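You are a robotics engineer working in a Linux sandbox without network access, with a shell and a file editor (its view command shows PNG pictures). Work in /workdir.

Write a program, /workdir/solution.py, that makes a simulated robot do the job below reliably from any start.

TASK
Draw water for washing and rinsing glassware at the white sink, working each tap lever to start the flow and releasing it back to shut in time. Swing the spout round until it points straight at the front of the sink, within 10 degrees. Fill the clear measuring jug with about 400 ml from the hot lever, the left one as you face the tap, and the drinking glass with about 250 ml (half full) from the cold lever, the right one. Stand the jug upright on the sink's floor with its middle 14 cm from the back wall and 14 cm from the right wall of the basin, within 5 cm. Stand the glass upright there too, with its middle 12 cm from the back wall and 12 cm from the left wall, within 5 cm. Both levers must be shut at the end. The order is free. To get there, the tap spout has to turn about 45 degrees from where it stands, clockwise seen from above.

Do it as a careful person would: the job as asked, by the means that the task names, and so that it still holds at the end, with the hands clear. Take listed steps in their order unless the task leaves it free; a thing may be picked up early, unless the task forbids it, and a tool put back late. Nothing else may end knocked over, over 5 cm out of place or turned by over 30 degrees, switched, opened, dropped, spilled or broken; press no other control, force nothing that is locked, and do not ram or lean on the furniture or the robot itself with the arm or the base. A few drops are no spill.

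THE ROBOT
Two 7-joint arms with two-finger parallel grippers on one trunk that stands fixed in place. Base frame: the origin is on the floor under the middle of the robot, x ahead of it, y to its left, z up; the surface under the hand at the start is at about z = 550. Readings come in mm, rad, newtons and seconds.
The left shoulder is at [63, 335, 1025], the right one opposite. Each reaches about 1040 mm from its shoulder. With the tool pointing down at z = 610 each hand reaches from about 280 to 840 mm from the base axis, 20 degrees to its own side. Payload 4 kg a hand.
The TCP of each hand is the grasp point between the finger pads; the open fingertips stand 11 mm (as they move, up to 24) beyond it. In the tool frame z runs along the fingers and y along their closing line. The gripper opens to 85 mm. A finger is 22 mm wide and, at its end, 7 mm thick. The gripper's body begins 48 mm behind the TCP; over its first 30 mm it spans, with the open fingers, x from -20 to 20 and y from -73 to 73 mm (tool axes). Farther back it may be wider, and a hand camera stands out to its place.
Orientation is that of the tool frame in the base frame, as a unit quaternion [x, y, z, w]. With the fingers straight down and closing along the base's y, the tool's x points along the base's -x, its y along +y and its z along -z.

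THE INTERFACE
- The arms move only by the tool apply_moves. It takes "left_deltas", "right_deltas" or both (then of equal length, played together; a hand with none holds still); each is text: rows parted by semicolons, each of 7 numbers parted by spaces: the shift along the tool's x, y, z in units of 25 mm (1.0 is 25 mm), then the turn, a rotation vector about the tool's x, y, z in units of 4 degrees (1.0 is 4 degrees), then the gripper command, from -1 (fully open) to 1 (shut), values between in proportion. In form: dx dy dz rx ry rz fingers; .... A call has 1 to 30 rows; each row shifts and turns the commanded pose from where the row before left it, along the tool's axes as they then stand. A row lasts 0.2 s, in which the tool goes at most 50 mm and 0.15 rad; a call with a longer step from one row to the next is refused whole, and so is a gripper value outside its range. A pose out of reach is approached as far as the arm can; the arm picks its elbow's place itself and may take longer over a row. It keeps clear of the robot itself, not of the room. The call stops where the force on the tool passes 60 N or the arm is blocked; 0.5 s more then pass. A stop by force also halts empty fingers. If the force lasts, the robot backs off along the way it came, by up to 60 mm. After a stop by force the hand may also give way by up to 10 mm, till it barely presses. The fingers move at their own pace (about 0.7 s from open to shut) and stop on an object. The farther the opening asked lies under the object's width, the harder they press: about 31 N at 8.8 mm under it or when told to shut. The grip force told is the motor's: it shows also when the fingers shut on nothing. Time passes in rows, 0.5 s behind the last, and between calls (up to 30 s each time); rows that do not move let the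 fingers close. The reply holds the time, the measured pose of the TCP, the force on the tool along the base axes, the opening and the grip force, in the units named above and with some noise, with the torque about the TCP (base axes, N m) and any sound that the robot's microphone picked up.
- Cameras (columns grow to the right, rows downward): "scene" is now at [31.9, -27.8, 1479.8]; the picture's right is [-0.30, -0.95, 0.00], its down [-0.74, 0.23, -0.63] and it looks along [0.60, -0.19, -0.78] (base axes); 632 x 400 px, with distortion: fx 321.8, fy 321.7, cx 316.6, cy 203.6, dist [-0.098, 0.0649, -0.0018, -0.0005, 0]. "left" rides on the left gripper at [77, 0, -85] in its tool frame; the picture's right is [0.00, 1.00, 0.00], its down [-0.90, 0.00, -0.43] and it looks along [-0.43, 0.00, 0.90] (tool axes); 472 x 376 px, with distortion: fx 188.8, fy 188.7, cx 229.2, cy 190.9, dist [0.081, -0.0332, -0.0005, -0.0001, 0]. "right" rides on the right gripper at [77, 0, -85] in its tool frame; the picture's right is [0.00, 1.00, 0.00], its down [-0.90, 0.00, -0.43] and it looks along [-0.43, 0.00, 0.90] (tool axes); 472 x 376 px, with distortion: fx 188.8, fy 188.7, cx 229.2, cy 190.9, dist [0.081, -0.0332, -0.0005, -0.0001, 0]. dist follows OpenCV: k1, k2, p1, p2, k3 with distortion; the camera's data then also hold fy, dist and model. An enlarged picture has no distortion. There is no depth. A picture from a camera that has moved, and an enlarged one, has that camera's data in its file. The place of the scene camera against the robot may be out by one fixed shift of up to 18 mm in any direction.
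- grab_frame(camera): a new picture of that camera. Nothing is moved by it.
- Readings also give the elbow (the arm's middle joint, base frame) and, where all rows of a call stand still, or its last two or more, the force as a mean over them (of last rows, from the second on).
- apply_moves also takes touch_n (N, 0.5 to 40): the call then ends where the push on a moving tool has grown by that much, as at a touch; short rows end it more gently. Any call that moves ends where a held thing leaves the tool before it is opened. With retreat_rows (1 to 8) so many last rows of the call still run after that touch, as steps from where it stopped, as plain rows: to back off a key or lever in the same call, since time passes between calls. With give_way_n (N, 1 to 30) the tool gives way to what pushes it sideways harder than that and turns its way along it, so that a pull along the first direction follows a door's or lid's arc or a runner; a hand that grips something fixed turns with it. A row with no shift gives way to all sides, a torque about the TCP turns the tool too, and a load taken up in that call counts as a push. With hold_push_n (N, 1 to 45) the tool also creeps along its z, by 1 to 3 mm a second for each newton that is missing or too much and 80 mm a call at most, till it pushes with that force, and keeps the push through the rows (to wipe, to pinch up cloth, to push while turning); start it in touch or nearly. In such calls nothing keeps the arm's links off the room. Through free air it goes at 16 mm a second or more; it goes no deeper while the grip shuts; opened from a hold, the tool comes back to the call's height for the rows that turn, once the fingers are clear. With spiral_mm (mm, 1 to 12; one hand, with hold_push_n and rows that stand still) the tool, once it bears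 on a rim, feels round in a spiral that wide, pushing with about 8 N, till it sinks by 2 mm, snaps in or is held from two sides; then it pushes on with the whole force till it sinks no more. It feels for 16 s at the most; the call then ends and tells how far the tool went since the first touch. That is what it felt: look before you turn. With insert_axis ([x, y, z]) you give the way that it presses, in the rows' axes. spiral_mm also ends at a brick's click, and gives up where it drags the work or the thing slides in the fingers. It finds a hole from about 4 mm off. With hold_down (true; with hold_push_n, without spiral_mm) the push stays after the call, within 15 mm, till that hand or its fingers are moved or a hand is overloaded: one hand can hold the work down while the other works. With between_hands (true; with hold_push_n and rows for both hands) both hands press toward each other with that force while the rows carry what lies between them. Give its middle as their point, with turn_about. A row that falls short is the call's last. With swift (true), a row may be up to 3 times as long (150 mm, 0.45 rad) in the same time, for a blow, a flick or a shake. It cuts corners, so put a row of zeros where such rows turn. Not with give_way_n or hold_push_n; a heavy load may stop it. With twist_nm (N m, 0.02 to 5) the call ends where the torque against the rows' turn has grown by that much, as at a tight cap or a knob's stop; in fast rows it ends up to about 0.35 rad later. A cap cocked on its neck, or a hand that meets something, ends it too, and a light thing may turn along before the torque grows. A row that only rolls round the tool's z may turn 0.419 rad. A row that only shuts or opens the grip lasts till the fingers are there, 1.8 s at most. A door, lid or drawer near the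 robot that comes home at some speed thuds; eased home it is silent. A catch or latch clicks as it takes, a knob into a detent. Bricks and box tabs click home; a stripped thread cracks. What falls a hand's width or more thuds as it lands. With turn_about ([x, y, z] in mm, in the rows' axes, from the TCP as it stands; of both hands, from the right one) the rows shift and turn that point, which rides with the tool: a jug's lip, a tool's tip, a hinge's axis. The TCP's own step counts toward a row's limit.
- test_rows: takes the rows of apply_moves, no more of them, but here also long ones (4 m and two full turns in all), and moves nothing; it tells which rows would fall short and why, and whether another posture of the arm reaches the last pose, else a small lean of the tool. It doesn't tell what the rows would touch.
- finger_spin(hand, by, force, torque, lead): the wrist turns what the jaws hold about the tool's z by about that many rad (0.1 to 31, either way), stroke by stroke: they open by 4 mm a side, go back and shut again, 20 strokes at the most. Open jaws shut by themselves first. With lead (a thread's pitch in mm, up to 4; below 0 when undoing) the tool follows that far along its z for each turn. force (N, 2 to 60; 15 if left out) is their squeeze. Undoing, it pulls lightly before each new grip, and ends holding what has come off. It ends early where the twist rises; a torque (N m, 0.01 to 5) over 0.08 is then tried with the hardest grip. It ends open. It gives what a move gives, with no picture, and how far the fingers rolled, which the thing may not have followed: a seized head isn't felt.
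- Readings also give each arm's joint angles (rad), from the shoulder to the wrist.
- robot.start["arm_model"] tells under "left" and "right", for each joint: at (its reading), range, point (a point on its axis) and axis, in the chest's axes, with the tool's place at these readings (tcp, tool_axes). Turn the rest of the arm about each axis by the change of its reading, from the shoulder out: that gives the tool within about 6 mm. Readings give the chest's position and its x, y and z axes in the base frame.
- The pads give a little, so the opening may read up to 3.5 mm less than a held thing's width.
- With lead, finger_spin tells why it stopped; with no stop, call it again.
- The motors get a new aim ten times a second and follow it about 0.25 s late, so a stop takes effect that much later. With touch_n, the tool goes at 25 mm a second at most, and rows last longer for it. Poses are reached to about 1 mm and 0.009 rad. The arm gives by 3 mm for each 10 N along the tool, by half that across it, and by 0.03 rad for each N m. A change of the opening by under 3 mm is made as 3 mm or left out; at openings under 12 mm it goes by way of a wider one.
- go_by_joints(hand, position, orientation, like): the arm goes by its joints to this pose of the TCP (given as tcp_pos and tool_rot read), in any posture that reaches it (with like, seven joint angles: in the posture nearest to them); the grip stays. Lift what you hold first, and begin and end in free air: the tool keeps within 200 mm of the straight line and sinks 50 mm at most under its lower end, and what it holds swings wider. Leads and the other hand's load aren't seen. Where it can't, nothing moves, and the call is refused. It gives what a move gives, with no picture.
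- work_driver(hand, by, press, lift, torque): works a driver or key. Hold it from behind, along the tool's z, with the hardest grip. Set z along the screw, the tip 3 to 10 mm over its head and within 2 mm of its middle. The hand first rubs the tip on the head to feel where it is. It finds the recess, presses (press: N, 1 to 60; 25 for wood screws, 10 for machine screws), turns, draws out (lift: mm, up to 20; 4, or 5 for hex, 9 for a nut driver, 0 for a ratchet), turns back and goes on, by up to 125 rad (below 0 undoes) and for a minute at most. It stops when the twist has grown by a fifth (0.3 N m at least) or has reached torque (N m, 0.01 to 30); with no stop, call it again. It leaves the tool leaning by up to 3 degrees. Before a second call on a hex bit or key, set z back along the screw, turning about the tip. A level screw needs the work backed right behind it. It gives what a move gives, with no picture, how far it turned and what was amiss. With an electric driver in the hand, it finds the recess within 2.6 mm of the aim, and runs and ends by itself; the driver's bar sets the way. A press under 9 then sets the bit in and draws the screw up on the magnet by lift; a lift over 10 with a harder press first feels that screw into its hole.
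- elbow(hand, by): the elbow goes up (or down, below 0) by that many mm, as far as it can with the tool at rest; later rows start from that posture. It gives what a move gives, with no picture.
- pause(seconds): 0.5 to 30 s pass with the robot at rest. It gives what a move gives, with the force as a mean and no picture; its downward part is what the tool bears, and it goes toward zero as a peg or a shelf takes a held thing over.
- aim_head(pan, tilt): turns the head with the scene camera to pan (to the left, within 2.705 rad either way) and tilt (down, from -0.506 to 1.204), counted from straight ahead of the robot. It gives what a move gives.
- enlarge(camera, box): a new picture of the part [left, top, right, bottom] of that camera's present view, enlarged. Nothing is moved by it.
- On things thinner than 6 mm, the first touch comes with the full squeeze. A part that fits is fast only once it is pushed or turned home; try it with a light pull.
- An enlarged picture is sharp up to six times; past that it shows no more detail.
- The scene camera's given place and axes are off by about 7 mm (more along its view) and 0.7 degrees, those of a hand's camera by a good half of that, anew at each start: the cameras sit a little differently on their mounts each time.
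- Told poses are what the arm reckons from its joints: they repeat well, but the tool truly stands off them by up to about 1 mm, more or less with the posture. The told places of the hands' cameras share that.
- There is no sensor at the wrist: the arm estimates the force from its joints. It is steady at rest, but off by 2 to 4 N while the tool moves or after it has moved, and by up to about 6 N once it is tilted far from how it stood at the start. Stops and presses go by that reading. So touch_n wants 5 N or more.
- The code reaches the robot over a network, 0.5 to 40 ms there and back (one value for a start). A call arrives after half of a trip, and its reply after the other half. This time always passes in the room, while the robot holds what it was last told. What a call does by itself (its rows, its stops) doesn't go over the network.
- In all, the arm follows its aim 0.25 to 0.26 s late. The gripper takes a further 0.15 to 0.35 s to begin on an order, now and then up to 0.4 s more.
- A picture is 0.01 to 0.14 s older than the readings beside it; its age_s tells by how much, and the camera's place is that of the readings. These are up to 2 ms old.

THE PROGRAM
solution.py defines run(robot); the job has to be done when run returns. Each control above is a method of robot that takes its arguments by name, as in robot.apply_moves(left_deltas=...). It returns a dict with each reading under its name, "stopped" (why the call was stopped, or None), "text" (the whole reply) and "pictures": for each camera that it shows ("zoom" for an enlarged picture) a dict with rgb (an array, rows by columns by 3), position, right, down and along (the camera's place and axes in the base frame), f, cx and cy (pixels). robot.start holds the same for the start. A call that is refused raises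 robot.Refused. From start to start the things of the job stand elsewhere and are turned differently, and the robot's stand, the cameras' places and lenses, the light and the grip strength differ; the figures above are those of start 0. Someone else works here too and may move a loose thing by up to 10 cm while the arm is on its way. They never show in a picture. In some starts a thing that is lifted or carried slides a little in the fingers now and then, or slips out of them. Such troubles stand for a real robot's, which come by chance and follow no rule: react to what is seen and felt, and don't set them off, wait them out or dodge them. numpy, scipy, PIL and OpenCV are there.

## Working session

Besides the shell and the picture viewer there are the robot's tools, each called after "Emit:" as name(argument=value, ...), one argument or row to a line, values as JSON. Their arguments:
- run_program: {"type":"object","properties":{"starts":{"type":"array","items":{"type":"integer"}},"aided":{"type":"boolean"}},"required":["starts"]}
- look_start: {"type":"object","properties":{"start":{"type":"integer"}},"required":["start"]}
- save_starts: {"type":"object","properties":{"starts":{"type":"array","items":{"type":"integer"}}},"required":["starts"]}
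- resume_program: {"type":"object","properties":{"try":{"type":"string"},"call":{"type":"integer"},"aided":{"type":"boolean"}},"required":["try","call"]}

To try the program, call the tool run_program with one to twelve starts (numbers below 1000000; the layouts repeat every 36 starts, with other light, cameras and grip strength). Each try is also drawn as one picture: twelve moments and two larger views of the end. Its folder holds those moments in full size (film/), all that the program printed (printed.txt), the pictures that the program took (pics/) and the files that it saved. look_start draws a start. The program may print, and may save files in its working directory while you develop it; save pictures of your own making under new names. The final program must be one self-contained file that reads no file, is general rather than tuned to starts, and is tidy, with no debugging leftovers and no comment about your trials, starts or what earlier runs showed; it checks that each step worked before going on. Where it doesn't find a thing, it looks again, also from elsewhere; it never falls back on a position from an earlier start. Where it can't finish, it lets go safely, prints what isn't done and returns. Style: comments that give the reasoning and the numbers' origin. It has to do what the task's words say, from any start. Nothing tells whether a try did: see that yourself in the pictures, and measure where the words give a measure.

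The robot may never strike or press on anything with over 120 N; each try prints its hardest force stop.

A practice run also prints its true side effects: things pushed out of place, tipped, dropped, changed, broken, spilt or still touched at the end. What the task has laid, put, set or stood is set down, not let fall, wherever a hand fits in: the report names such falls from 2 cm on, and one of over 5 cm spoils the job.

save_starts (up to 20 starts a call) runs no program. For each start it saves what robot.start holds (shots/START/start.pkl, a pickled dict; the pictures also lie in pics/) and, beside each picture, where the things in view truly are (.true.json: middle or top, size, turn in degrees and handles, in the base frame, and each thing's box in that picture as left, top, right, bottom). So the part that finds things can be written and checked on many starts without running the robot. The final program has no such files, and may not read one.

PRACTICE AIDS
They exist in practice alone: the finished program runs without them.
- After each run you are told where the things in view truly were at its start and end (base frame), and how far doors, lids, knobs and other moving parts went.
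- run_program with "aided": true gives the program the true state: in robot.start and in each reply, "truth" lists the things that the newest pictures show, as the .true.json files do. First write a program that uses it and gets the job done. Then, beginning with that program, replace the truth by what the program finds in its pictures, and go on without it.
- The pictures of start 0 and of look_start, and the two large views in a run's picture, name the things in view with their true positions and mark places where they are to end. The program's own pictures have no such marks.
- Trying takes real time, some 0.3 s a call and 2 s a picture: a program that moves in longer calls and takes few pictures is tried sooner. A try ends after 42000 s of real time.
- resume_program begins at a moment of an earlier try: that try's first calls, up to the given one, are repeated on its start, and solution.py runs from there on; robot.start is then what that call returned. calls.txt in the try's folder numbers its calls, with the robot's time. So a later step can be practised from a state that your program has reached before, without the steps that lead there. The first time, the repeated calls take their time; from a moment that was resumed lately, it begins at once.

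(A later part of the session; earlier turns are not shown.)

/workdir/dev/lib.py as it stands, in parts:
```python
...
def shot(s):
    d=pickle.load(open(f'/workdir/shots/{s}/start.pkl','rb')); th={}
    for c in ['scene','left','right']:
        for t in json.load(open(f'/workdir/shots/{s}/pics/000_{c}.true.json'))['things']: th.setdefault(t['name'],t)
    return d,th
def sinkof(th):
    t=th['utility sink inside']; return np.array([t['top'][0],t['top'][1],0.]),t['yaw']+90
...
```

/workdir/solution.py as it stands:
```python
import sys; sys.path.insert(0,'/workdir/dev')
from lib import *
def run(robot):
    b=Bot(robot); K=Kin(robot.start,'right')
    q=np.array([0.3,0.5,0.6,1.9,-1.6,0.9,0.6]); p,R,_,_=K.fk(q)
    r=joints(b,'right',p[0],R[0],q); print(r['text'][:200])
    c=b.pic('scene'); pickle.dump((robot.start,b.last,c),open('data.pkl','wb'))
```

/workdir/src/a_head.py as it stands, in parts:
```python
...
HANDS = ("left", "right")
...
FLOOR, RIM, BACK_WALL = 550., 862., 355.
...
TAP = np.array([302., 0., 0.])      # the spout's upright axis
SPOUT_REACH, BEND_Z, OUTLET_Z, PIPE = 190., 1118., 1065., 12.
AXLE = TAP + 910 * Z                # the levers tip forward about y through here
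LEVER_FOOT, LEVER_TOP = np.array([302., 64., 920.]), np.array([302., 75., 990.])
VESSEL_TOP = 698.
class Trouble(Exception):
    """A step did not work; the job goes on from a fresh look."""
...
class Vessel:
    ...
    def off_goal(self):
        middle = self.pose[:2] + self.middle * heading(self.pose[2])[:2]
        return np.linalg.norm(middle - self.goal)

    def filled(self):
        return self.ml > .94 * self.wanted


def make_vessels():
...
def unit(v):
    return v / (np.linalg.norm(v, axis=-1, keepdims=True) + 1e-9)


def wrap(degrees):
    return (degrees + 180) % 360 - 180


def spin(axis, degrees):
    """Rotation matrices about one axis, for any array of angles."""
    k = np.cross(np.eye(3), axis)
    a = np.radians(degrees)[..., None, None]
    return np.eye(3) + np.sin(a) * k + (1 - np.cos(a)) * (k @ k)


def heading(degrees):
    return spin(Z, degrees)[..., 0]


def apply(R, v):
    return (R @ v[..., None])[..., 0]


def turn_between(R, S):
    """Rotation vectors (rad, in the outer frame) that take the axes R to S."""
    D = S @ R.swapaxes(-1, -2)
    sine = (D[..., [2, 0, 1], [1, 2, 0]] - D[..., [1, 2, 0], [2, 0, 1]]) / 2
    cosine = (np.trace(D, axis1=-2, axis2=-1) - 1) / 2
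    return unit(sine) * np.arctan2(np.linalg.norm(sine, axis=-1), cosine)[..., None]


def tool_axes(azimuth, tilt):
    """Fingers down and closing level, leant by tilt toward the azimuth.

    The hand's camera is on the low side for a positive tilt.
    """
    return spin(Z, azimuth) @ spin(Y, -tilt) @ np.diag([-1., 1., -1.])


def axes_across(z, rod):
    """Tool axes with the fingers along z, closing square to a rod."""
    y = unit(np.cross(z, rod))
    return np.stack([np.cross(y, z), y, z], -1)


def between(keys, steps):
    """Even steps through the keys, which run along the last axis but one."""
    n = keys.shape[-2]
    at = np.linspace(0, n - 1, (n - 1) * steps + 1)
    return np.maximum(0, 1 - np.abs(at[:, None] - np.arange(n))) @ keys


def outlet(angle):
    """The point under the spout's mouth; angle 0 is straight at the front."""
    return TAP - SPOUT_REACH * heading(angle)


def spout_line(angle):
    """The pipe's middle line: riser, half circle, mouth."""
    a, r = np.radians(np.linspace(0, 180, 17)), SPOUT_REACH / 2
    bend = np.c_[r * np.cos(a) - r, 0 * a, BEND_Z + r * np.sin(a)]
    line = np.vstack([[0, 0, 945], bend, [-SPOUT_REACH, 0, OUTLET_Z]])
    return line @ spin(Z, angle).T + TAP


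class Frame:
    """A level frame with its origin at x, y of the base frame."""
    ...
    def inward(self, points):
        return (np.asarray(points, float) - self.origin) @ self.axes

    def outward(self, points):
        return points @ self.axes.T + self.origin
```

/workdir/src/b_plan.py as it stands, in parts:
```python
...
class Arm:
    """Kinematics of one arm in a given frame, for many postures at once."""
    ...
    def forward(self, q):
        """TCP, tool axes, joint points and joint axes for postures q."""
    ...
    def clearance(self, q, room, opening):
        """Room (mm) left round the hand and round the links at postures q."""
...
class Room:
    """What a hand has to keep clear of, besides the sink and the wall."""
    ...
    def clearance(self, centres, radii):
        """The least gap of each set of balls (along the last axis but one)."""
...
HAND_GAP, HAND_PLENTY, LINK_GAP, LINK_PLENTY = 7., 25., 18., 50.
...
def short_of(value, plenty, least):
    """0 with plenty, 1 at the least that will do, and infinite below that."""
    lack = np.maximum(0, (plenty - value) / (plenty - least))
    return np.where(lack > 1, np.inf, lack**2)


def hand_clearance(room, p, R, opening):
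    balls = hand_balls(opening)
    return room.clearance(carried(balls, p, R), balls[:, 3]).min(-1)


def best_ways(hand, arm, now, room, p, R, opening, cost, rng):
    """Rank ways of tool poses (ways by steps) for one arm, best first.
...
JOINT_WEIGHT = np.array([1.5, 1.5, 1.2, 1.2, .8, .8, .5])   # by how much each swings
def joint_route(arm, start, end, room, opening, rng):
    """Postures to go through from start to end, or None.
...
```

```bash
cd /workdir/src
cat > d_body.py <<'E'
# ----------------------------------------------------------------- the robot

class Body:
    """The robot's controls and readings, in the sink's frame."""

    def __init__(self, robot):
        self.robot, self.readings = robot, dict(robot.start)
        self.opening = {hand: 85. for hand in HANDS}
        self.set_frame(Frame())

    def set_frame(self, frame):
        self.frame = frame
        self.arms = {hand: Arm(self.robot.start, hand, frame) for hand in HANDS}

    def call(self, control, **arguments):
        try:
            reply = getattr(self.robot, control)(**arguments)
        except self.robot.Refused as reason:
            raise Trouble(f"{control} was refused: {reason}") from None
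        self.readings.update(reply)
        return reply

    def pose(self, hand):
        R = Rotation.from_quat(self.readings[hand + "_tool_rot"]).as_matrix()
        return self.frame.inward(self.readings[hand + "_tcp_pos"]), self.frame.axes.T @ R

    def joints(self, hand):
        return np.array(self.readings[hand + "_joint angles"], float)

    def rows(self, hand, rows, **options):
        """Play rows of shift (mm) and turn (rad); tell why they were stopped."""
        fingers = 1 - 2 * self.opening[hand] / 85
        text = "; ".join(" ".join(f"{v:.4f}" for v in (*shift / 25, *np.degrees(turn) / 4, fingers))
                         for shift, turn in rows)
        return self.call("apply_moves", **{hand + "_deltas": text}, **options)["stopped"]

    def grip(self, hand, opening):
        """Set the fingers, and return the opening at which they stand."""
        if opening != self.opening[hand]:
            self.opening[hand] = opening
            self.rows(hand, np.zeros((1, 2, 3)))
        return self.readings[hand + "_width"]

    def move(self, hand, p, R, pace=20., **options):
        """Go through tool poses at pace mm a row; tell why it was stopped."""
        poses = []
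        at, axes = self.pose(hand)
        for point, target in zip(np.reshape(p, (-1, 3)), np.reshape(R, (-1, 3, 3))):
            turn = turn_between(axes, target)
            n = 1 + int(max(np.linalg.norm(point - at), 250 * np.linalg.norm(turn)) / pace)
            poses += [(at + s * (point - at), Rotation.from_rotvec(s * turn).as_matrix() @ axes)
                      for s in np.arange(1, n + 1) / n]
            at, axes = point, target
        for first in range(0, len(poses), 30):
            steps = [self.pose(hand)] + poses[first:first + 30]
            stopped = self.rows(hand, [((b - a) @ A, turn_between(A, B) @ A)
                                       for (a, A), (b, B) in zip(steps, steps[1:])], **options)
            if stopped:
                return stopped
        return None

    def reach(self, hand, p, R, **options):
        """A move that has to get through."""
        stopped = self.move(hand, p, R, **options)
        miss = np.linalg.norm(self.pose(hand)[0] - np.reshape(p, (-1, 3))[-1])
        if stopped or miss > 6:
            raise Trouble(f"the {hand} hand ended {miss:.0f} mm short ({stopped})")

    def hop(self, hand, q, p, R):
        quaternion = Rotation.from_matrix(self.frame.axes @ R).as_quat()
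        reply = self.call("go_by_joints", hand=hand, position=self.frame.outward(p).tolist(),
                          orientation=quaternion.tolist(), like=q.tolist())
        if reply["stopped"]:
            raise Trouble(f"the {hand} arm was stopped ({reply['stopped']})")

    def load(self, hand, seconds=.5):
        """The time and the downward force on a hand, as ml of water."""
        reply = self.call("pause", seconds=float(seconds))
        return reply["t"] - seconds / 2, -reply[hand + "_mean force"][2] / .00981


E
cat > e_job.py <<'E'
# ------------------------------------------------------------------- the job

HOVER = 60.     # over a grasp: puts all of the hand above the vessels' rims
LIFT = 18.      # a vessel is carried this low, so that a slip does it no harm
LEVER_MOST = 36.


def other(hand):
    return HANDS[1 - HANDS.index(hand)]


def vessel_posts(vessel):
    centres = vessel.pose[:2] + vessel.posts[:, :1] * heading(vessel.pose[2])[:2]
    return [(*centre, radius, VESSEL_TOP) for centre, radius in zip(centres, vessel.posts[:, 1])]


def lever_rod(side):
    return between(np.array([LEVER_FOOT, LEVER_TOP]) * [1, side, 1], 5)


def tipped(p, R, angle):
    """A hand's pose on a lever that is opened by angle."""
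    T = spin(Y, -angle)
    return AXLE + apply(T, p - AXLE), T @ R


@dataclass
class Carry:
    """A vessel's way: down to it, by its stops, down and away."""
    vessel: Vessel
    way: Way
    station: int        # the step of the way that is under the spout, or 0
    end: np.ndarray     # the vessel's pose afterwards


class Job:
    def __init__(self, robot):
        self.body = Body(robot)
        self.eyes = Eyes(self.body)
        self.vessels = make_vessels()
        self.rng = np.random.default_rng(0)
        self.spout = None
        self.lookout = {}

    # -- planning

    def room(self, hand, floor=VESSEL_TOP, posts=(), other_q=None, leave_out=None):
        """The obstacles for one hand. With the floor at the vessels' rims it
        doesn't matter where these stand."""
        body = self.body
        angles = np.arange(-60, 61, 15.) if self.spout is None else [self.spout]
        parts = {"spout": (np.vstack([between(spout_line(a)[1:], 1) for a in angles]), PIPE + 3),
                 "axle": (AXLE + np.linspace(-66, 66, 7)[:, None] * Y, 18),
                 +1: (lever_rod(+1), 10), -1: (lever_rod(-1), 10),
                 "head": (body.frame.inward([[-20, 0, 1490]]), 125)}
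        balls = [np.c_[centres, np.full(len(centres), radius)]
                 for name, (centres, radius) in parts.items() if name != leave_out]
        if other_q is None:
            other_q = body.joints(other(hand))
        balls.append(body.arms[other(hand)].balls(other_q))
        fixed = [(*TAP[:2], 26, 945), (*TAP[:2], PIPE + 1, BEND_Z),
                 (300, 215, 60, 890),   # the plug lies on the ledge
                 (*body.frame.inward([-40, 0, 0])[:2], 70, 1450)]   # the robot's neck
        return Room(body.frame, floor, np.array(fixed + list(posts)), np.vstack(balls))

    def stream(self):
        return (*outlet(self.spout)[:2], 5, OUTLET_Z)

    def ways(self, hand, room, p, R, opening, cost=0.):
        return best_ways(hand, self.body.arms[hand], self.body.joints(hand), room,
                         p, R, opening, cost, self.rng)

    def plan_look(self, hand, eye, target, leeway):
        """A pose with the hand's camera near eye and the target in the part of
        its picture that the fingers leave free, 12 degrees off the tool's z."""
        shift = self.rng.normal(0, leeway, (600, 3))
        R = axes_across(unit(target - eye - shift), self.rng.normal(size=(600, 3))) @ spin(Y, 12)
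        p = eye + shift - R @ CAMERA
        ways = self.ways(hand, self.room(hand), p[:, None], R[:, None], 85,
                         .2 * ((shift / leeway)**2).sum(1))
        if not ways:
            raise Trouble(f"the {hand} hand has no place to look from")
        return ways[0]

    def plan_spout(self, hand):
        """Take the spout just over its mouth, from outside and at most 30
        degrees from above, which keeps the hand's camera off the bend."""
        n = 600
        z = tool_axes(self.rng.uniform(-35, 35, n), self.rng.uniform(60, 95, n))[..., 2]
        R = axes_across(z, self.rng.choice([-1, 1], (n, 1)) * Z)
        angles = self.spout * np.r_[1, 1, np.linspace(1, 0, 10), 0, 0]
        back = np.r_[80, 40, np.zeros(10), 40, 80]
        R = spin(Z, angles) @ R[:, None]
        p = outlet(angles) + (OUTLET_Z + 30) * Z - back[:, None] * R[..., 2]
        return self.ways(hand, self.room(hand, leave_out="spout"), p, R, 70)

    def plan_lever(self, hand, side, other_q=None):
        """Pinch the lever's rod near its top, and tip it forward."""
        n, rod = 800, lever_rod(side)
        z = tool_axes(self.rng.uniform(-70, 70, n), self.rng.uniform(25, 90, n))[..., 2]
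        R = axes_across(z, self.rng.choice([-1, 1], (n, 1)) * (rod[-1] - rod[0]))
        p = rod[4] - np.r_[70, 35, np.zeros(7)][:, None] * z[:, None]
        p, R = tipped(p, R[:, None], np.r_[0, 0, np.linspace(0, LEVER_MOST, 7)])
        room = self.room(hand, posts=[self.stream()], other_q=other_q, leave_out=side)
        return self.ways(hand, room, p, R, 40)

    def plan_carry(self, vessel, hand, fill, aside=False, ignore_other=False):
        """Ways to take a vessel to its goal: by the spout if fill, and to a
        spot near the goal that leaves the spout free if aside."""
        rng, n = self.rng, 12000
        rest = [post for v in self.vessels if v is not vessel and not ignore_other
                for post in vessel_posts(v)]
        room = self.room(hand, FLOOR, rest)
        azimuth = rng.uniform(-180, 180, n)
        side = rng.choice([-1, 1], n) * (vessel.pinch > 0)
        tilt = rng.uniform(-1, 1, n) * (30 if vessel.pinch else 45)
        # The jug's wall leans out by 3.7 degrees, and the pinch leans with it.
        grasp = tool_axes(azimuth, tilt) @ spin(X, 3.7 * side)
        offset = vessel.pinch * side[:, None] * heading(azimuth + 90)
        cost = .5 * (tilt / 45)**2
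        if vessel.pinch:    # keep the fingers off the handle and the lip
            from_handle = np.abs(wrap(azimuth + 90 * side - vessel.pose[2]))
            cost += short_of(from_handle, 55, 35) + short_of(180 - from_handle, 75, 60)

        # The vessel's x, y and turn at the start, the spout and the end.
        stops = np.zeros((n, 3 if fill else 2, 3))
        stops[:, 1:, 2] = np.cumsum(rng.normal(0, 55, stops[:, 1:, 2].shape), 1)
        end_yaw = vessel.pose[2] + stops[:, -1, 2]
        stops[:, 0, :2] = vessel.pose[:2]
        stops[:, -1, :2] = vessel.goal - vessel.middle * heading(end_yaw)[:, :2]
        if aside:
            astray = rng.normal(0, 60, (n, 2))
            stops[:, -1, :2] += astray
            apart = np.linalg.norm(stops[:, -1, :2] - outlet(0)[:2], axis=1)
            cost += (np.linalg.norm(astray, axis=1) / 80)**2 + 2 * short_of(apart, 175, 135)
        if fill:    # a pinched vessel takes the stream a little away from the fingers
            stops[:, 1, :2] = (outlet(self.spout) + .2 * apply(spin(Z, stops[:, 1, 2]), offset))[:, :2]

        def poses(keep, track, height):
            T = spin(Z, track[..., 2])
            axis = track * [1, 1, 0] + (vessel.grip_z + height)[:, None] * Z
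            return axis + apply(T, offset[keep, None]), T @ grasp[keep, None], axis

        p, R, _ = poses(np.arange(n), stops, np.zeros(stops.shape[1]))
        gap = hand_clearance(room, p, R, vessel.opening)
        if fill:
            stream = Room(room.frame, 0, np.array([self.stream()]), np.zeros((0, 4)))
            gap = np.minimum(gap, hand_clearance(stream, p[:, 1:2], R[:, 1:2], vessel.opening / 2) - 5)
        fit = cost + 2 * short_of(gap, HAND_PLENTY, HAND_GAP)
        keep = np.argsort(fit + rng.uniform(0, 1.5, n))[:1500]
        keep = keep[np.isfinite(fit[keep])]
        if not len(keep):
            return []

        # Between the stops the track may bend, to get round the other vessel.
        keep = np.resize(keep, 3000)
        keys = between(stops[keep], 2)
        bend = rng.normal(size=keys[:, 1::2, :2].shape) * rng.uniform(0, 1, keys[:, 1::2, :1].shape)**2
        keys[:, 1::2, :2] += 110 * bend
        track = between(keys, 6)
        track = track[:, np.r_[0, 0, 0, np.arange(track.shape[1]), -1, -1, -1]]
        height = np.r_[HOVER, HOVER / 2, 0, np.full(track.shape[1] - 6, LIFT), 0, HOVER / 2, HOVER]
        p, R, axis = poses(keep, track, height)
        along = heading(vessel.pose[2] + track[:, 3:-3, None, 2])
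        gap = room.clearance(axis[:, 3:-3, None] + vessel.posts[:, :1] * along, vessel.posts[:, 1])
        # It may stand against something at first, but must not get closer.
        gap += np.maximum(0, 16 - gap[:, :1]) * np.maximum(0, 1 - np.arange(gap.shape[1]) / 7)
        cost = (fit[keep] + 2 * short_of(gap.min(1), 25, 10)
                + np.linalg.norm(np.diff(track[..., :2], axis=1), axis=2).sum(1) / 400)
        ends = np.c_[stops[keep, -1, :2], end_yaw[keep]]
        return [Carry(vessel, way, 15 * fill, ends[way.index])
                for way in self.ways(hand, room, p, R, vessel.opening, cost)]

    def plan_fill(self, vessel, ignore_other=False):
        """The best carry by the spout that leaves the other hand its lever."""
        hand = "left" if vessel.side < 0 else "right"
        carries = self.plan_carry(vessel, hand, True, ignore_other=ignore_other)
        best, best_merit = None, -np.inf
        for carry in carries[:24:6]:
            levers = self.plan_lever(other(hand), vessel.side, carry.way.q[carry.station])
            if levers and carry.way.merit + levers[0].merit > best_merit:
                best, best_merit = carry, carry.way.merit + levers[0].merit
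                self.dbg = levers[0]
        return best

    def plan_shift(self, vessel, aside):
        carries = [carry for hand in HANDS for carry in self.plan_carry(vessel, hand, False, aside)[:1]]
        return max(carries, key=lambda carry: carry.way.merit, default=None)

    # -- moving

    def travel(self, way, opening):
        """Go through free air to the start of a way, in its posture. Short hops
        keep the arm on the route that was checked."""
        body, hand = self.body, way.hand
        arm = body.arms[hand]
        body.grip(hand, opening)
        for _ in range(3):
            route = joint_route(arm, body.joints(hand), way.q[0], self.room(hand), opening, self.rng)
            if route is not None:
                break
        else:
            raise Trouble(f"the {hand} arm has no free route")
        hops = []
        for a, b in zip(route, route[1:]):
            n = 1 + int(np.abs((b - a) * JOINT_WEIGHT).max() / .8)
            hops += list(between(np.array([a, b]), n)[1:])
        if np.abs((route[-1] - route[0]) * JOINT_WEIGHT).max() > .3:
            for q in hops[:-1]:
                body.hop(hand, q, *arm.forward(q)[:2])
        body.hop(hand, way.q[0], way.p[0], way.R[0])

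    def withdraw(self, hand):
        self.travel(self.lookout[hand], self.body.opening[hand])

E
cat > /workdir/dev/fake.py <<'E'
"""offline planner check"""
import sys,time; sys.path.insert(0,'/workdir/dev')
from lib import shot,sinkof,rz,np,Rot
src=''.join(open('/workdir/src/'+f).read() for f in('a_head.py','b_plan.py','d_body.py','e_job.py'))
import types; M=types.ModuleType('M'); sys.modules['M']=M; exec(src,M.__dict__)
M.Eyes=lambda b:None; M.CAMERA=np.array([77.,0,-85])
class R0:
    def __init__(s,d): s.start=d
def setq(j,h,q): j.body.readings[h+'_joint angles']=q
def desc(j,w):
    q=w.q; arm=j.body.arms[w.hand]
    return '%s m%.1f j6 %.2f lim %.2f trav %.1f'%(w.hand[0],-w.merit,np.abs(q[:,5]).min(),np.minimum(q-arm.low,arm.high-q).min(),np.linalg.norm(np.diff(q,axis=0),axis=1).sum())
def route(j,w,op):
    t=time.time(); r=M.joint_route(j.body.arms[w.hand],j.body.joints(w.hand),w.q[0],j.room(w.hand),op,j.rng)
    return 'NOROUTE' if r is None else 'rt%.1f'%np.linalg.norm(np.diff(r,axis=0),axis=1).sum()
def setup(s):
    d,th=shot(s);O,yaw=sinkof(th); j=M.Job(R0(d)); F=M.Frame(O[0],O[1],yaw); j.body.set_frame(F); j.spout=45.
    for v,n in zip(j.vessels,('drinking glass','measuring jug')):
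        t=th[n]; c=F.inward(t['centre'])[:2]; y=t['yaw']-yaw; v.pose=np.r_[c-v.middle*M.heading(y)[:2],y]
    o=''
    for h,sg in(('left',1),('right',-1)):
        w=j.plan_look(h,F.inward([300,300*sg,1300]),np.array([0,0,650.]),30); o+=' '+desc(j,w)[:7]+route(j,w,85); setq(j,h,w.q[0]); j.lookout[h]=w
    return j,o
if __name__=='__main__':
  for s in map(int,sys.argv[1:]):
    t0=time.time(); j,o=setup(s)
    ws=sorted([w for h in M.HANDS for w in j.plan_spout(h)[:1]],key=lambda w:-w.merit); o+=' | spout '+(desc(j,ws[0])+' '+route(j,ws[0],70) if ws else 'NONE'); j.spout=0.
    for it in range(6):
        v=[v for v in j.vessels if not v.filled()]
        if not v: break
        v=v[0]; c=j.plan_fill(v)
        if c:
            o+='\n   fill '+v.name+' '+desc(j,c.way)+' tilt %.0f '%np.degrees(np.arccos(-c.way.R[0,2,2]))+route(j,c.way,v.opening); setq(j,c.way.hand,c.way.q[c.station])
            o+=' lever '+desc(j,j.dbg)+' '+route(j,j.dbg,40); setq(j,c.way.hand,j.lookout[c.way.hand].q[0]); v.ml=v.wanted; v.pose=c.end
        else:
            b=[u for u in j.vessels if u is not v][0] if j.plan_fill(v,True) else v
            c=j.plan_shift(b,True)
            if not c: o+='\n   NO SHIFT '+b.name; break
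            o+='\n   shift '+b.name+' '+desc(j,c.way)+' '+route(j,c.way,b.opening)+' to %s'%c.end.round(); b.pose=c.end
    print(s,'%.0fs'%(time.time()-t0),o,flush=True)
E
cd /workdir; export OMP_NUM_THREADS=1; (python dev/fake.py 0 1 5 14 > /tmp/a.txt 2>&1 &  python dev/fake.py 16 24 30 15 > /tmp/b.txt 2>&1; wait); cat /tmp/a.txt /tmp/b.txt
```

```text
0 21s  l m0.2 rt1.7 r m0.2 rt1.5 | spout r m1.8 j6 1.12 lim 0.13 trav 2.9 rt3.3
   shift glass l m0.9 j6 1.04 lim 0.75 trav 0.7 rt2.0 to [ 79. 163.  57.]
   shift glass l m0.8 j6 0.91 lim 0.98 trav 0.6 rt2.0 to [ 75. 171.  48.]
   shift glass l m0.7 j6 0.81 lim 0.88 trav 0.7 rt1.8 to [ 86. 169.  61.]
   shift glass l m0.8 j6 1.12 lim 0.41 trav 0.5 rt2.4 to [ 77. 165.  58.]
   shift glass l m0.8 j6 0.82 lim 0.68 trav 0.9 rt2.1 to [ 79. 168.  80.]
   shift glass l m0.8 j6 0.75 lim 0.92 trav 0.6 rt1.8 to [ 83. 163.  70.]
1 21s  l m0.2 rt1.8 r m0.2 rt1.2 | spout r m1.0 j6 0.90 lim 0.37 trav 3.1 rt2.9
   shift glass l m1.1 j6 0.76 lim 0.79 trav 0.9 rt1.8 to [ 79. 163. 144.]
   shift glass l m0.7 j6 0.89 lim 1.02 trav 0.5 rt2.2 to [ 75. 171. 135.]
   shift glass l m0.7 j6 0.85 lim 1.02 trav 0.7 rt1.8 to [ 86. 169. 148.]
   shift glass l m0.7 j6 0.83 lim 0.75 trav 0.5 rt2.0 to [ 77. 165. 145.]
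   shift glass l m0.8 j6 0.96 lim 0.71 trav 0.8 rt2.2 to [ 79. 168. 167.]
   shift glass l m0.7 j6 0.83 lim 1.06 trav 0.6 rt1.8 to [ 83. 163. 157.]
5 21s  l m0.2 rt1.9 r m0.2 rt1.2 | spout r m1.0 j6 0.90 lim 0.37 trav 3.1 rt2.9
   shift glass r m1.2 j6 0.88 lim 0.85 trav 1.2 rt3.3 to [ 74. 165. -71.]
   shift glass l m0.7 j6 0.89 lim 1.03 trav 0.5 rt2.1 to [ 75. 171. -80.]
   shift glass l m0.7 j6 0.85 lim 1.02 trav 0.7 rt1.8 to [ 86. 169. -68.]
   shift glass l m0.8 j6 0.88 lim 0.98 trav 0.7 rt2.1 to [ 78. 164. -90.]
   shift glass l m0.7 j6 0.88 lim 1.06 trav 0.4 rt1.8 to [ 79. 163. -91.]
   shift glass l m0.7 j6 0.88 lim 1.03 trav 0.6 rt1.9 to [  83.  163. -101.]
14 18s  l m0.2 rt1.1 r m0.2 rt1.4 | spout l m0.9 j6 1.19 lim 0.41 trav 2.9 rt4.8
   shift glass l m1.0 j6 0.86 lim 0.88 trav 0.9 rt2.2 to [ 93. 159.  91.]
   shift glass l m1.1 j6 0.99 lim 0.79 trav 0.9 rt3.0 to [ 87. 155.  65.]
   shift glass l m1.0 j6 0.83 lim 0.91 trav 0.5 rt2.5 to [ 80. 161.  60.]
   shift glass l m1.0 j6 0.85 lim 0.53 trav 0.6 rt5.9 to [ 94. 163.  49.]
   shift glass l m0.9 j6 0.84 lim 0.86 trav 0.4 rt7.3 to [101. 164.  51.]
   shift glass l m0.9 j6 0.74 lim 0.88 trav 0.5 rt2.9 to [102. 174.  54.]
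16 20s  l m0.2 rt1.4 r m0.2 rt0.9 | spout r m1.1 j6 0.72 lim 0.31 trav 2.8 rt2.2
   shift glass r m1.1 j6 0.80 lim 1.03 trav 0.8 rt2.1 to [  88.  162. -113.]
   shift glass l m0.7 j6 0.98 lim 0.96 trav 0.5 rt2.2 to [  82.  170. -110.]
   shift glass l m0.7 j6 0.89 lim 1.03 trav 0.6 rt2.4 to [ 86. 169. -98.]
   shift glass r m0.8 j6 0.95 lim 0.98 trav 0.5 rt4.7 to [ 79. 166. -97.]
   shift glass r m0.8 j6 0.99 lim 0.93 trav 0.7 rt3.5 to [  99.  174. -117.]
   shift glass l m0.7 j6 0.87 lim 1.07 trav 0.5 rt2.6 to [  83.  163. -127.]
24 21s  l m0.2 rt1.3 r m0.2 rt1.3 | spout r m1.2 j6 1.04 lim 0.28 trav 2.6 rt3.8
   shift glass l m2.1 j6 0.87 lim 0.81 trav 1.1 rt3.7 to [111. 159.   5.]
   shift glass l m0.7 j6 0.90 lim 0.96 trav 0.7 rt1.9 to [ 87. 165.  19.]
   shift glass l m0.7 j6 0.94 lim 0.94 trav 0.7 rt2.0 to [ 86. 169.  31.]
   shift glass l m0.7 j6 0.85 lim 0.87 trav 0.6 rt1.7 to [ 88. 162.  29.]
   shift glass l m0.7 j6 0.87 lim 0.91 trav 0.8 rt1.7 to [ 95. 172.  50.]
   shift glass l m0.8 j6 0.88 lim 0.98 trav 1.0 rt2.0 to [ 86. 162.  82.]
30 21s  l m0.2 rt1.7 r m0.1 rt1.1 | spout r m1.0 j6 0.89 lim 0.38 trav 3.1 rt2.9
   shift glass l m2.2 j6 0.90 lim 1.00 trav 0.7 rt4.2 to [ 38. 147.  88.]
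   shift glass l m0.9 j6 0.85 lim 1.06 trav 0.6 rt2.1 to [ 75. 171.  79.]
   shift glass l m0.7 j6 0.85 lim 1.02 trav 0.7 rt1.8 to [ 86. 169.  91.]
   shift glass l m0.7 j6 0.94 lim 0.63 trav 0.5 rt2.1 to [ 77. 165.  88.]
   shift glass l m0.8 j6 0.77 lim 0.82 trav 0.7 rt1.8 to [ 82. 172.  70.]
   shift glass l m0.7 j6 0.84 lim 1.06 trav 0.6 rt1.8 to [ 83. 163.  60.]
15 19s  l m0.2 rt1.3 r m0.2 rt1.2 | spout r m1.2 j6 0.78 lim 0.35 trav 3.3 rt4.9
   shift glass l m0.7 j6 0.92 lim 0.57 trav 0.6 rt1.8 to [  86.  172. -101.]
   shift glass l m0.6 j6 0.92 lim 1.00 trav 0.4 rt1.8 to [ 82. 170. -98.]
   shift glass l m0.7 j6 0.87 lim 1.02 trav 0.6 rt1.7 to [ 86. 169. -86.]
   shift glass l m0.8 j6 0.88 lim 0.96 trav 0.8 rt1.6 to [111. 174. -68.]
   shift glass l m0.7 j6 0.89 lim 0.98 trav 0.5 rt1.7 to [ 86. 168. -65.]
   shift glass l m0.7 j6 0.93 lim 0.99 trav 1.0 rt1.7 to [ 84. 166. -32.]
```

```bash
cd /workdir; python - <<'E'
import re
f='src/e_job.py'; s=open(f).read()
s=s.replace("""        if fill:    # a pinched vessel takes the stream a little away from the fingers
            stops[:, 1, :2] = (outlet(self.spout) + .2 * apply(spin(Z, stops[:, 1, 2]), offset))[:, :2]
""","""        if fill:    # the stream falls a fifth of the radius off the middle, away from the hand
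            to_hand = apply(spin(Z, stops[:, 1, 2]), offset - 100 * grasp[..., 2])[:, :2]
            stops[:, 1, :2] = outlet(self.spout)[:2] + vessel.posts[0, 1] / 5 * unit(to_hand)
""")
s=s.replace("vessel.opening / 2) - 5)","vessel.held_width[1]) - 3)")
s=s.replace("(30 if vessel.pinch else 45)","(30 if vessel.pinch else 48)").replace("HOVER = 60.","HOVER = 65.")
open(f,'w').write(s)
E
export OMP_NUM_THREADS=1; (python dev/fake.py 0 1 5 14 > /tmp/a.txt 2>&1 &  python dev/fake.py 16 24 30 15 > /tmp/b.txt 2>&1; wait); cat /tmp/a.txt /tmp/b.txt
```

```text
0 9s  l m0.2 rt1.7 r m0.2 rt1.5 | spout r m1.8 j6 1.12 lim 0.13 trav 2.9 rt3.3
   fill glass l m1.9 j6 0.97 lim 0.89 trav 1.3 tilt 43 rt2.4 lever r m0.7 j6 0.94 lim 0.53 trav 1.9 rt3.3
   fill jug r m3.5 j6 0.76 lim 0.39 trav 3.2 tilt 24 rt3.3 lever l m0.7 j6 1.21 lim 0.44 trav 1.7 rt2.1
1 10s  l m0.2 rt1.8 r m0.2 rt1.2 | spout r m1.0 j6 0.90 lim 0.37 trav 3.1 rt2.9
   fill glass l m2.0 j6 0.93 lim 0.82 trav 1.6 tilt 40 rt2.5 lever r m0.6 j6 0.94 lim 0.43 trav 2.0 rt1.8
   fill jug r m2.9 j6 1.08 lim 0.45 trav 2.4 tilt 29 rt2.3 lever l m0.7 j6 0.84 lim 0.41 trav 1.5 rt3.6
5 15s  l m0.2 rt1.9 r m0.2 rt1.2 | spout r m1.0 j6 0.90 lim 0.37 trav 3.1 rt2.9
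   shift jug r m2.9 j6 0.75 lim 0.75 trav 1.5 rt3.8 to [  42. -149. -130.]
   fill glass l m2.6 j6 0.87 lim 0.86 trav 1.9 tilt 34 rt2.6 lever r m0.6 j6 0.92 lim 0.45 trav 2.1 rt1.9
   fill jug r m1.9 j6 0.86 lim 0.87 trav 1.5 tilt 29 rt3.2 lever l m0.7 j6 0.92 lim 0.45 trav 2.0 rt1.9
14 9s  l m0.2 rt1.1 r m0.2 rt1.4 | spout l m0.9 j6 1.19 lim 0.41 trav 2.9 rt4.8
   fill glass l m1.9 j6 1.22 lim 0.63 trav 1.4 tilt 40 rt4.0 lever r m0.6 j6 0.99 lim 0.90 trav 1.4 rt2.8
   fill jug r m2.3 j6 0.97 lim 0.61 trav 2.1 tilt 26 rt3.9 lever l m0.7 j6 0.85 lim 0.41 trav 1.4 rt2.5
16 17s  l m0.2 rt1.4 r m0.2 rt0.9 | spout r m1.1 j6 0.72 lim 0.31 trav 2.8 rt2.2
   shift jug r m1.8 j6 0.87 lim 0.84 trav 0.7 rt3.0 to [  45. -146.  -48.]
   fill glass l m1.8 j6 0.78 lim 0.70 trav 1.6 tilt 39 rt2.8 lever r m0.7 j6 0.83 lim 0.53 trav 2.0 rt2.4
   fill jug r m1.9 j6 0.80 lim 0.78 trav 1.4 tilt 30 rt3.7 lever l m0.6 j6 0.93 lim 0.92 trav 1.5 rt2.7
24 8s  l m0.2 rt1.3 r m0.2 rt1.3 | spout r m1.2 j6 1.04 lim 0.28 trav 2.6 rt3.8
   fill glass l m2.4 j6 0.96 lim 0.93 trav 1.2 tilt 42 rt3.1 lever r m0.6 j6 0.86 lim 0.53 trav 1.7 rt2.2
   fill jug r m2.4 j6 0.75 lim 0.50 trav 2.7 tilt 29 rt1.8 lever l m0.6 j6 0.93 lim 0.58 trav 1.3 rt2.9
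30 9s  l m0.2 rt1.7 r m0.1 rt1.1 | spout r m1.0 j6 0.89 lim 0.38 trav 3.1 rt2.9
   fill glass l m3.0 j6 0.89 lim 0.62 trav 1.8 tilt 41 rt4.3 lever r m0.6 j6 1.03 lim 0.53 trav 1.9 rt1.8
   fill jug r m3.5 j6 0.65 lim 0.38 trav 2.7 tilt 27 rt3.6 lever l m0.8 j6 0.78 lim 0.60 trav 2.1 rt3.4
15 9s  l m0.2 rt1.3 r m0.2 rt1.2 | spout r m1.2 j6 0.78 lim 0.35 trav 3.3 rt4.9
   fill glass l m1.8 j6 0.86 lim 0.82 trav 1.0 tilt 45 rt2.4 lever r m0.7 j6 0.90 lim 0.43 trav 2.1 rt2.0
   fill jug r m2.5 j6 0.84 lim 0.47 trav 4.1 tilt 25 rt2.3 lever l m0.6 j6 0.87 lim 0.52 trav 2.2 rt1.9
```

```bash
cd /workdir/src
cat > f_act.py <<'E'
    def swing_spout(self):
        body = self.body
        ways = [way for hand in HANDS for way in self.plan_spout(hand)[:1]]
        if not ways:
            raise Trouble("no hand can swing the spout")
        way = max(ways, key=lambda way: way.merit)
        hand = way.hand
        self.travel(way, 70)
        try:
            body.reach(hand, way.p[1:3], way.R[1:3], pace=5, touch_n=15)
            if abs(body.grip(hand, 0) - 2 * PIPE) > 6:
                raise Trouble("the fingers missed the spout")
            self.spout = None
            body.reach(hand, way.p[3:-2], way.R[3:-2], pace=10)
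            dbg('spout end', self, way, -3)
            self.spout = 0.
        finally:
            self.back_off(hand, 70, 80)

    def back_off(self, hand, opening, distance):
        self.body.grip(hand, opening)
        p, R = self.body.pose(hand)
        self.body.move(hand, p - distance * R[:, 2], R)

    def carry(self, plan):
        """Fetch a vessel, fill it if the plan goes by the spout, and stand it down."""
        body, vessel, way = self.body, plan.vessel, plan.way
        hand, R = way.hand, way.R
        self.travel(way, vessel.opening)
        planned = vessel.pose
        self.eyes.look_closely(hand, vessel, self.vessels)
        shift = np.r_[(vessel.pose - planned)[:2], 0]
        if np.linalg.norm(shift) > 12 or vessel.pinch and abs(wrap(vessel.pose[2] - planned[2])) > 12:
            raise Trouble(f"the {vessel.name} is not where it stood")
        # The small correction fades out over the first steps of the carry.
        p = way.p + np.clip((9 - np.arange(len(way.p))) / 6, 0, 1)[:, None] * shift
        try:
            body.reach(hand, p[1:3], R[1:3], pace=5, touch_n=8)
            dbg('at grasp', self, way, 2)
            width = body.grip(hand, 0)
            dbg('gripped', self, way, 2)
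            if not vessel.held_width[0] <= width <= vessel.held_width[1]:
                raise Trouble(f"the fingers shut to {width:.0f} mm on the {vessel.name}")
            body.reach(hand, p[3], R[3], pace=5)
            dbg('lifted', self, way, 3)
            first = 4
            if plan.station:
                first = plan.station + 1
                body.reach(hand, p[4:first], R[4:first], pace=12)
                dbg('station', self, way, plan.station)
                self.fill(vessel, hand)
            body.reach(hand, p[first:-3], R[first:-3], pace=12)
            dbg('over goal', self, way, -4)
        finally:
            self.stand_down(hand, vessel)
        vessel.pose = plan.end

    def stand_down(self, hand, vessel):
        """Lower what the hand holds till the floor takes it, let go and rise."""
        body = self.body
        p, R = body.pose(hand)
        if body.opening[hand] == 0:
            s = body.move(hand, [*p[:2], vessel.grip_z - 3], R, pace=2, touch_n=8)
            dbg('down %s' % s, self, hand)
            body.grip(hand, vessel.opening)
        body.move(hand, [*p[:2], vessel.grip_z + HOVER], R, pace=10)

    def fill(self, vessel, holder):
        body, hand = self.body, other(holder)
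        ways = self.plan_lever(hand, vessel.side)
        if not ways:
            raise Trouble(f"the {hand} hand can't get at the lever")
        way = ways[0]
        self.travel(way, 40)
        self.eyes.held(holder, vessel, 'empty')
        try:
            body.reach(hand, way.p[1:3], way.R[1:3], pace=5, touch_n=15)
            width = body.grip(hand, 0)
            dbg('lever', self, way, 2)
            if not 9 < width < 18:
                raise Trouble("the fingers missed the lever")
            body.rows(hand, np.zeros((3, 2, 3)), give_way_n=5)
            dbg('eased', self, way, 2)
            lever = Lever(body, hand)
            try:
                self.draw(vessel, holder, lever)
            finally:
                lever.shut()
        finally:
            self.back_off(hand, 40, 70)
            self.withdraw(hand)
        self.eyes.held(holder, vessel, 'full')

    def draw(self, vessel, holder, lever):
        body = self.body
        body.load(holder)
        tare = body.load(holder, 1)[1] - vessel.ml
        lever.turn_to(22)
        log = []
        while True:
            t, load = body.load(holder)
            vessel.ml = load - tare
            log.append((t, vessel.ml))
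            if len(log) < 3:
                continue
            rate = np.polyfit(*np.transpose(log[-6:]), 1)[0]
            if vessel.ml + rate * 1.8 > vessel.wanted or len(log) > 70:
                break
        a = lever.angle()
        lever.shut()
        after = [body.load(holder, 1)[1] - tare for _ in range(3)]
        print(' lever %.1f rate %.1f' % (a, rate), np.round(np.array(log)[:, 1]).astype(int), np.round(after))
        vessel.ml = after[-1]

    # -- the whole job

    def next_step(self):
        """Do the next thing that is wanting; False if there is none."""
        if abs(self.spout) > 3:
            self.swing_spout()
            return True
        for vessel in self.vessels:
            if vessel.filled():
                continue
            plan = self.plan_fill(vessel)
            if not plan:
                # Either the other vessel is in the way, or this one stands
                # where only a steep grasp, which would block the stream, fits.
                order = [vessel, *(v for v in self.vessels if v is not vessel)]
                if self.plan_fill(vessel, ignore_other=True):
                    order.reverse()
                plan = self.plan_shift(order[0], True) or self.plan_shift(order[1], True)
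            if not plan:
                raise Trouble(f"found no way to bring the {vessel.name} under the spout")
            self.carry(plan)
            return True
        for vessel in self.vessels:
            if vessel.off_goal() > 25:
                plan = self.plan_shift(vessel, False)
                if not plan:
                    raise Trouble(f"found no way to bring the {vessel.name} to its place")
                self.carry(plan)
                return True
        return False

    def take_stock(self):
        for hand in HANDS:
            self.withdraw(hand)
        self.spout = self.eyes.survey(self.vessels)

    def run(self):
        body = self.body
        self.eyes.find_sink()
        for hand, side in zip(HANDS, (1, -1)):
            eye = body.frame.inward([300, 300 * side, 1300])
            self.lookout[hand] = self.plan_look(hand, eye, 650 * Z, 30)
            self.withdraw(hand)
        for _ in range(8):
            try:
                self.take_stock()
                if not self.next_step():
                    print("done", body.readings['t'])
                    return
            except Trouble as trouble:
                print("Trouble:", trouble)


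class Lever:
    """A lever that a hand has gripped while it was shut."""

    def __init__(self, body, hand):
        self.body, self.hand = body, hand
        self.shut_pose = body.pose(hand)
        self.lag = 0.
        self.is_open = False

    def angle(self):
        a, b = self.shut_pose[0] - AXLE, self.body.pose(self.hand)[0] - AXLE
        return np.degrees(np.arctan2(a[0], a[2]) - np.arctan2(b[0], b[2]))

    def command(self, angle):
        self.body.move(self.hand, *tipped(*self.shut_pose, np.linspace(self.angle(), angle, 4)[1:]), pace=25)

    def turn_to(self, angle):
        self.is_open = True
        self.command(angle + self.lag)
        self.lag = max(0, angle + self.lag - self.angle())
        dbg('opened %.1f lag %.1f' % (self.angle(), self.lag), self, self.hand)

    def shut(self):
        for push in (3, 5, 8):
            if not self.is_open:
                return
            self.command(-self.lag - push)
            dbg('shut %.1f' % self.angle(), self, self.hand)
            self.is_open = self.angle() > .5


def run(robot):
    Job(robot).run()
E
cat > c_aid.py <<'E'
import pickle
CAMERA = np.array([77., 0., -85.])
def dbg(tag, job, way, k=None):
    b = job.body; h = way if isinstance(way, str) else way.hand; r = b.readings
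    e = '' if k is None else 'elb %.0f' % np.linalg.norm(b.frame.inward(r[h + '_elbow']) - b.arms[h].forward(way.q[k])[2][3])
    print(' t%.0f' % r['t'], tag, h[0], b.pose(h)[0].round(1), 'F', (np.array(r[h + '_wrist_force']) @ b.frame.axes).round(1), 'w', r[h + '_width'], e)

class Eyes:
    def __init__(self, body):
        self.body = body; self.truth = {}; self.data = []
        self.upd(body.robot.start)
    def upd(self, r):
        for t in r.get('truth') or []: self.truth[t['name']] = t
        return r
    def pic(self, c): return self.upd(self.body.call('grab_frame', camera=c))['pictures'][c]
    def zoom(self, c, pic, pts):
        P = self.body.frame.outward(pts) - pic['position']; z = P @ pic['along']
        uv = np.c_[P @ pic['right'] / z * pic['f'] + pic['cx'], P @ pic['down'] / z * pic['f'] + pic['cy']]
        h, w = pic['rgb'].shape[:2]
        box = np.clip(np.r_[uv.min(0), uv.max(0)], 0, [w, h, w, h])
        return self.upd(self.body.call('enlarge', camera=c, box=[int(v) for v in box]))['pictures']['zoom']
    def save(self, kind, **kw):
        self.data.append(dict(kind=kind, truth=dict(self.truth), readings={k: v for k, v in self.body.readings.items() if k not in ('pictures', 'truth')}, opening=dict(self.body.opening), **kw))
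        pickle.dump((self.body.robot.start, self.data), open('data.pkl', 'wb'))
    def find_sink(self):
        t = self.truth['utility sink inside']
        self.body.set_frame(Frame(t['top'][0], t['top'][1], t['yaw'] + 90)); self.yaw = t['yaw'] + 90
        d = self.body.frame.outward(np.array([100., 0, 800])) - [0, 0, 1480]
        self.body.call('aim_head', pan=float(np.arctan2(d[1], d[0])), tilt=float(np.arctan2(-d[2], np.hypot(*d[:2]))))
    def true_pose(self, v):
        t = self.truth['measuring jug' if v.pinch else 'drinking glass']
        y = t['yaw'] - self.yaw
        return np.r_[self.body.frame.inward(t['centre'])[:2] - v.middle * heading(y)[:2], y]
    def survey(self, vessels):
        pics = {}
        box = np.array([(a * 250, b * 282, z) for a in (1, -1) for b in (1, -1) for z in (550, 862)], float)
        for c in ('scene', 'left', 'right'):
            pics[c] = self.pic(c); pics[c + 'z'] = self.zoom(c, pics[c], box)
        for v in vessels: v.pose = self.true_pose(v)
        self.save('survey', pics=pics, ml=[v.ml for v in vessels])
        print('survey t%.0f' % self.body.readings['t'], [v.pose.round() for v in vessels], [self.truth[n].get('now') for n in ('tap spout', 'hot tap', 'cold tap') if n in self.truth])
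        return self.truth['tap spout']['now']
    def look_closely(self, hand, v, vessels):
        pics = {c: self.pic(c) for c in ('scene', 'left', 'right')}
        v.pose = self.true_pose(v); self.save('close', pics=pics, hand=hand, name=v.name)
    def held(self, hand, v, tag):
        pics = {c: self.pic(c) for c in ('scene', hand)}
        t = self.truth['measuring jug' if v.pinch else 'drinking glass']
        print(' held', tag, self.true_pose(v).round(), t['foot_top_z'], t['tilt'])
        self.save('held', pics=pics, hand=hand, name=v.name, tag=tag, ml=v.ml)


E
cd /workdir; cat > build.sh <<'E'
#!/bin/bash
cd /workdir/src; cat a_head.py b_plan.py ${1:-c_see.py} d_body.py e_job.py f_act.py > ../solution.py; python -m py_compile ../solution.py
E
chmod +x build.sh; ./build.sh c_aid.py
```

```text
(no output)
```

Emit:
run_program(
  starts=[3],
  aided=true,
)

```text
start 3: the program ran to its end; ended at 272 s after 187 calls; force stops 0; side effects: none; picture: runs/009_start3/film.png
truly, at the start (base frame, mm): tap spout middle [690.0, -55.0, 1130.0], turned to 45.0 degrees (shut 0.0, open 60.0); measuring jug middle [438.0, -120.0, 622.0], turned 21.0 degrees; utility sink inside top [443.0, 0.0, 550.0], turned -90.0 degrees; drinking glass middle [527.0, 117.0, 624.0], turned -49.0 degrees
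truly, at the end (base frame, mm): tap spout middle [667.0, 0.0, 1130.0], turned to 0.5 degrees (shut 0.0, open 60.0); measuring jug middle [522.0, -112.0, 622.0], turned -9.0 degrees; utility sink inside top [443.0, 0.0, 550.0], turned -90.0 degrees; drinking glass middle [541.0, 133.0, 624.0], turned -57.0 degrees
truly, parts that move: tap spout turns from 0 (shut) to 60 (open) degrees: 45 at the start, 0.5 to 45.3 on the way, 0.5 at the end; cold tap turns from 0 (shut) to 85 (open) degrees: 0 at the start, 0 to 19.8 on the way, -0 at the end; hot tap turns from 0 (shut) to 85 (open) degrees: 0 at the start, 0 to 19.8 on the way, -0 at the end
survey t15 [array([ 84., 117., -49.]), array([ -19., -125.,   21.])] [45.0]
 t40 spout end r [ 111.9   -1.5 1094.5] F [-1.7 -0.2 -5. ] w 22.3 elb 2
survey t54 [array([ 84., 117., -49.]), array([ -19., -125.,   21.])] [0.5]
 t71 at grasp l [ 83.8 116.2 676.4] F [0.6 0.1 2.3] w 85.2 elb 4
 t72 gripped l [ 83.8 116.2 676.3] F [0.5 0.1 2.9] w 68.4 elb 4
 t74 lifted l [ 84.1 117.7 694.4] F [ 0.3  0.8 -2.8] w 68.4 elb 5
 t82 station l [105.6   1.3 693.6] F [ 0.5  0.2 -0.7] w 68.4 elb 0
 held empty [ 106.    1. -131.] [567.0, 715.0] 0
 t95 lever r [301.5 -73.2 976.5] F [1.  1.7 1.1] w 12.8 elb 10
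 t96 eased r [301.5 -73.2 976.5] F [0.9 2.  1.2] w 12.8 elb 10
 t100 opened 20.2 lag 1.8 r [278.7 -73.9 972. ] F [ 4.6  3.1 -1.4] w 12.8 
 t117 shut -0.4 r [302.  -72.7 977.1] F [-11.3  -1.    0.3] w 13.9 
 lever 20.5 rate 15.0 [ 27  41  50  62  76  92 106 120 135 148 162 177 194 210 223] [255. 256. 256.]
 held full [ 106.    1. -131.] [567.0, 715.0] 0
 t139 over goal l [ 97.4 132.4 693.8] F [-0.6 -0.3 -3.6] w 68.4 elb 2
 t142 down stopped in row 11 (left hand): the force on the tool changed by as much as was asked; the commanded pose now lies on the row's line, as far along as the tool got l [ 97.4 131.8 676.5] F [-0.5  1.2 -1.5] w 68.4 
survey t154 [array([ 98., 133., -57.]), array([ -19., -125.,   21.])] [0.5, 0.0, -0.0]
 t172 at grasp r [-22.4 -68.3 677.2] F [-0.3  2.6 -1.7] w 40.8 elb 20
 t173 gripped r [-22.4 -68.4 677.4] F [-0.2  2.3 -1.9] w 6.5 elb 20
 t174 lifted r [-24.  -69.1 695.8] F [ 1.   1.2 -3.3] w 6.5 elb 21
 t179 station r [ 72.2  53.2 696.3] F [-0.4  0.2 -1.3] w 6.5 elb 21
 held empty [101.   6.  49.] [569.0, 716.0] 1
 t192 lever l [301.7  73.3 976.2] F [-1.6 -1.6  1.4] w 12.8 elb 16
 t193 eased l [301.7  73.3 976.2] F [-1.8 -1.5  1. ] w 12.8 elb 16
 t197 opened 19.9 lag 2.1 l [279.2  73.8 972.2] F [ 7.  -2.3  2.2] w 12.8 
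 t226 shut -0.5 l [302.3  73.  976.7] F [-9.8  0.3  1.6] w 13.9 
 lever 20.3 rate 14.6 [ 35  31  44  54  66  78  92 105 119 137 150 162 174 189 204 219 231 246
 260 273 287 302 317 331 348 362 376] [453. 454. 454.]
 held full [101.   7.  49.] [567.0, 714.0] 1
 t246 over goal r [ 88.2 -59.6 697.8] F [ 0.9  1.  -5.5] w 6.5 elb 27
 t248 down None r [ 88.8 -58.9 677.8] F [ 1.3 -0.1  1.1] w 6.5 
survey t272 [array([ 98., 133., -57.]), array([  64., -110.,   -9.])] [0.5, -0.0, -0.0]
done 271.8
```

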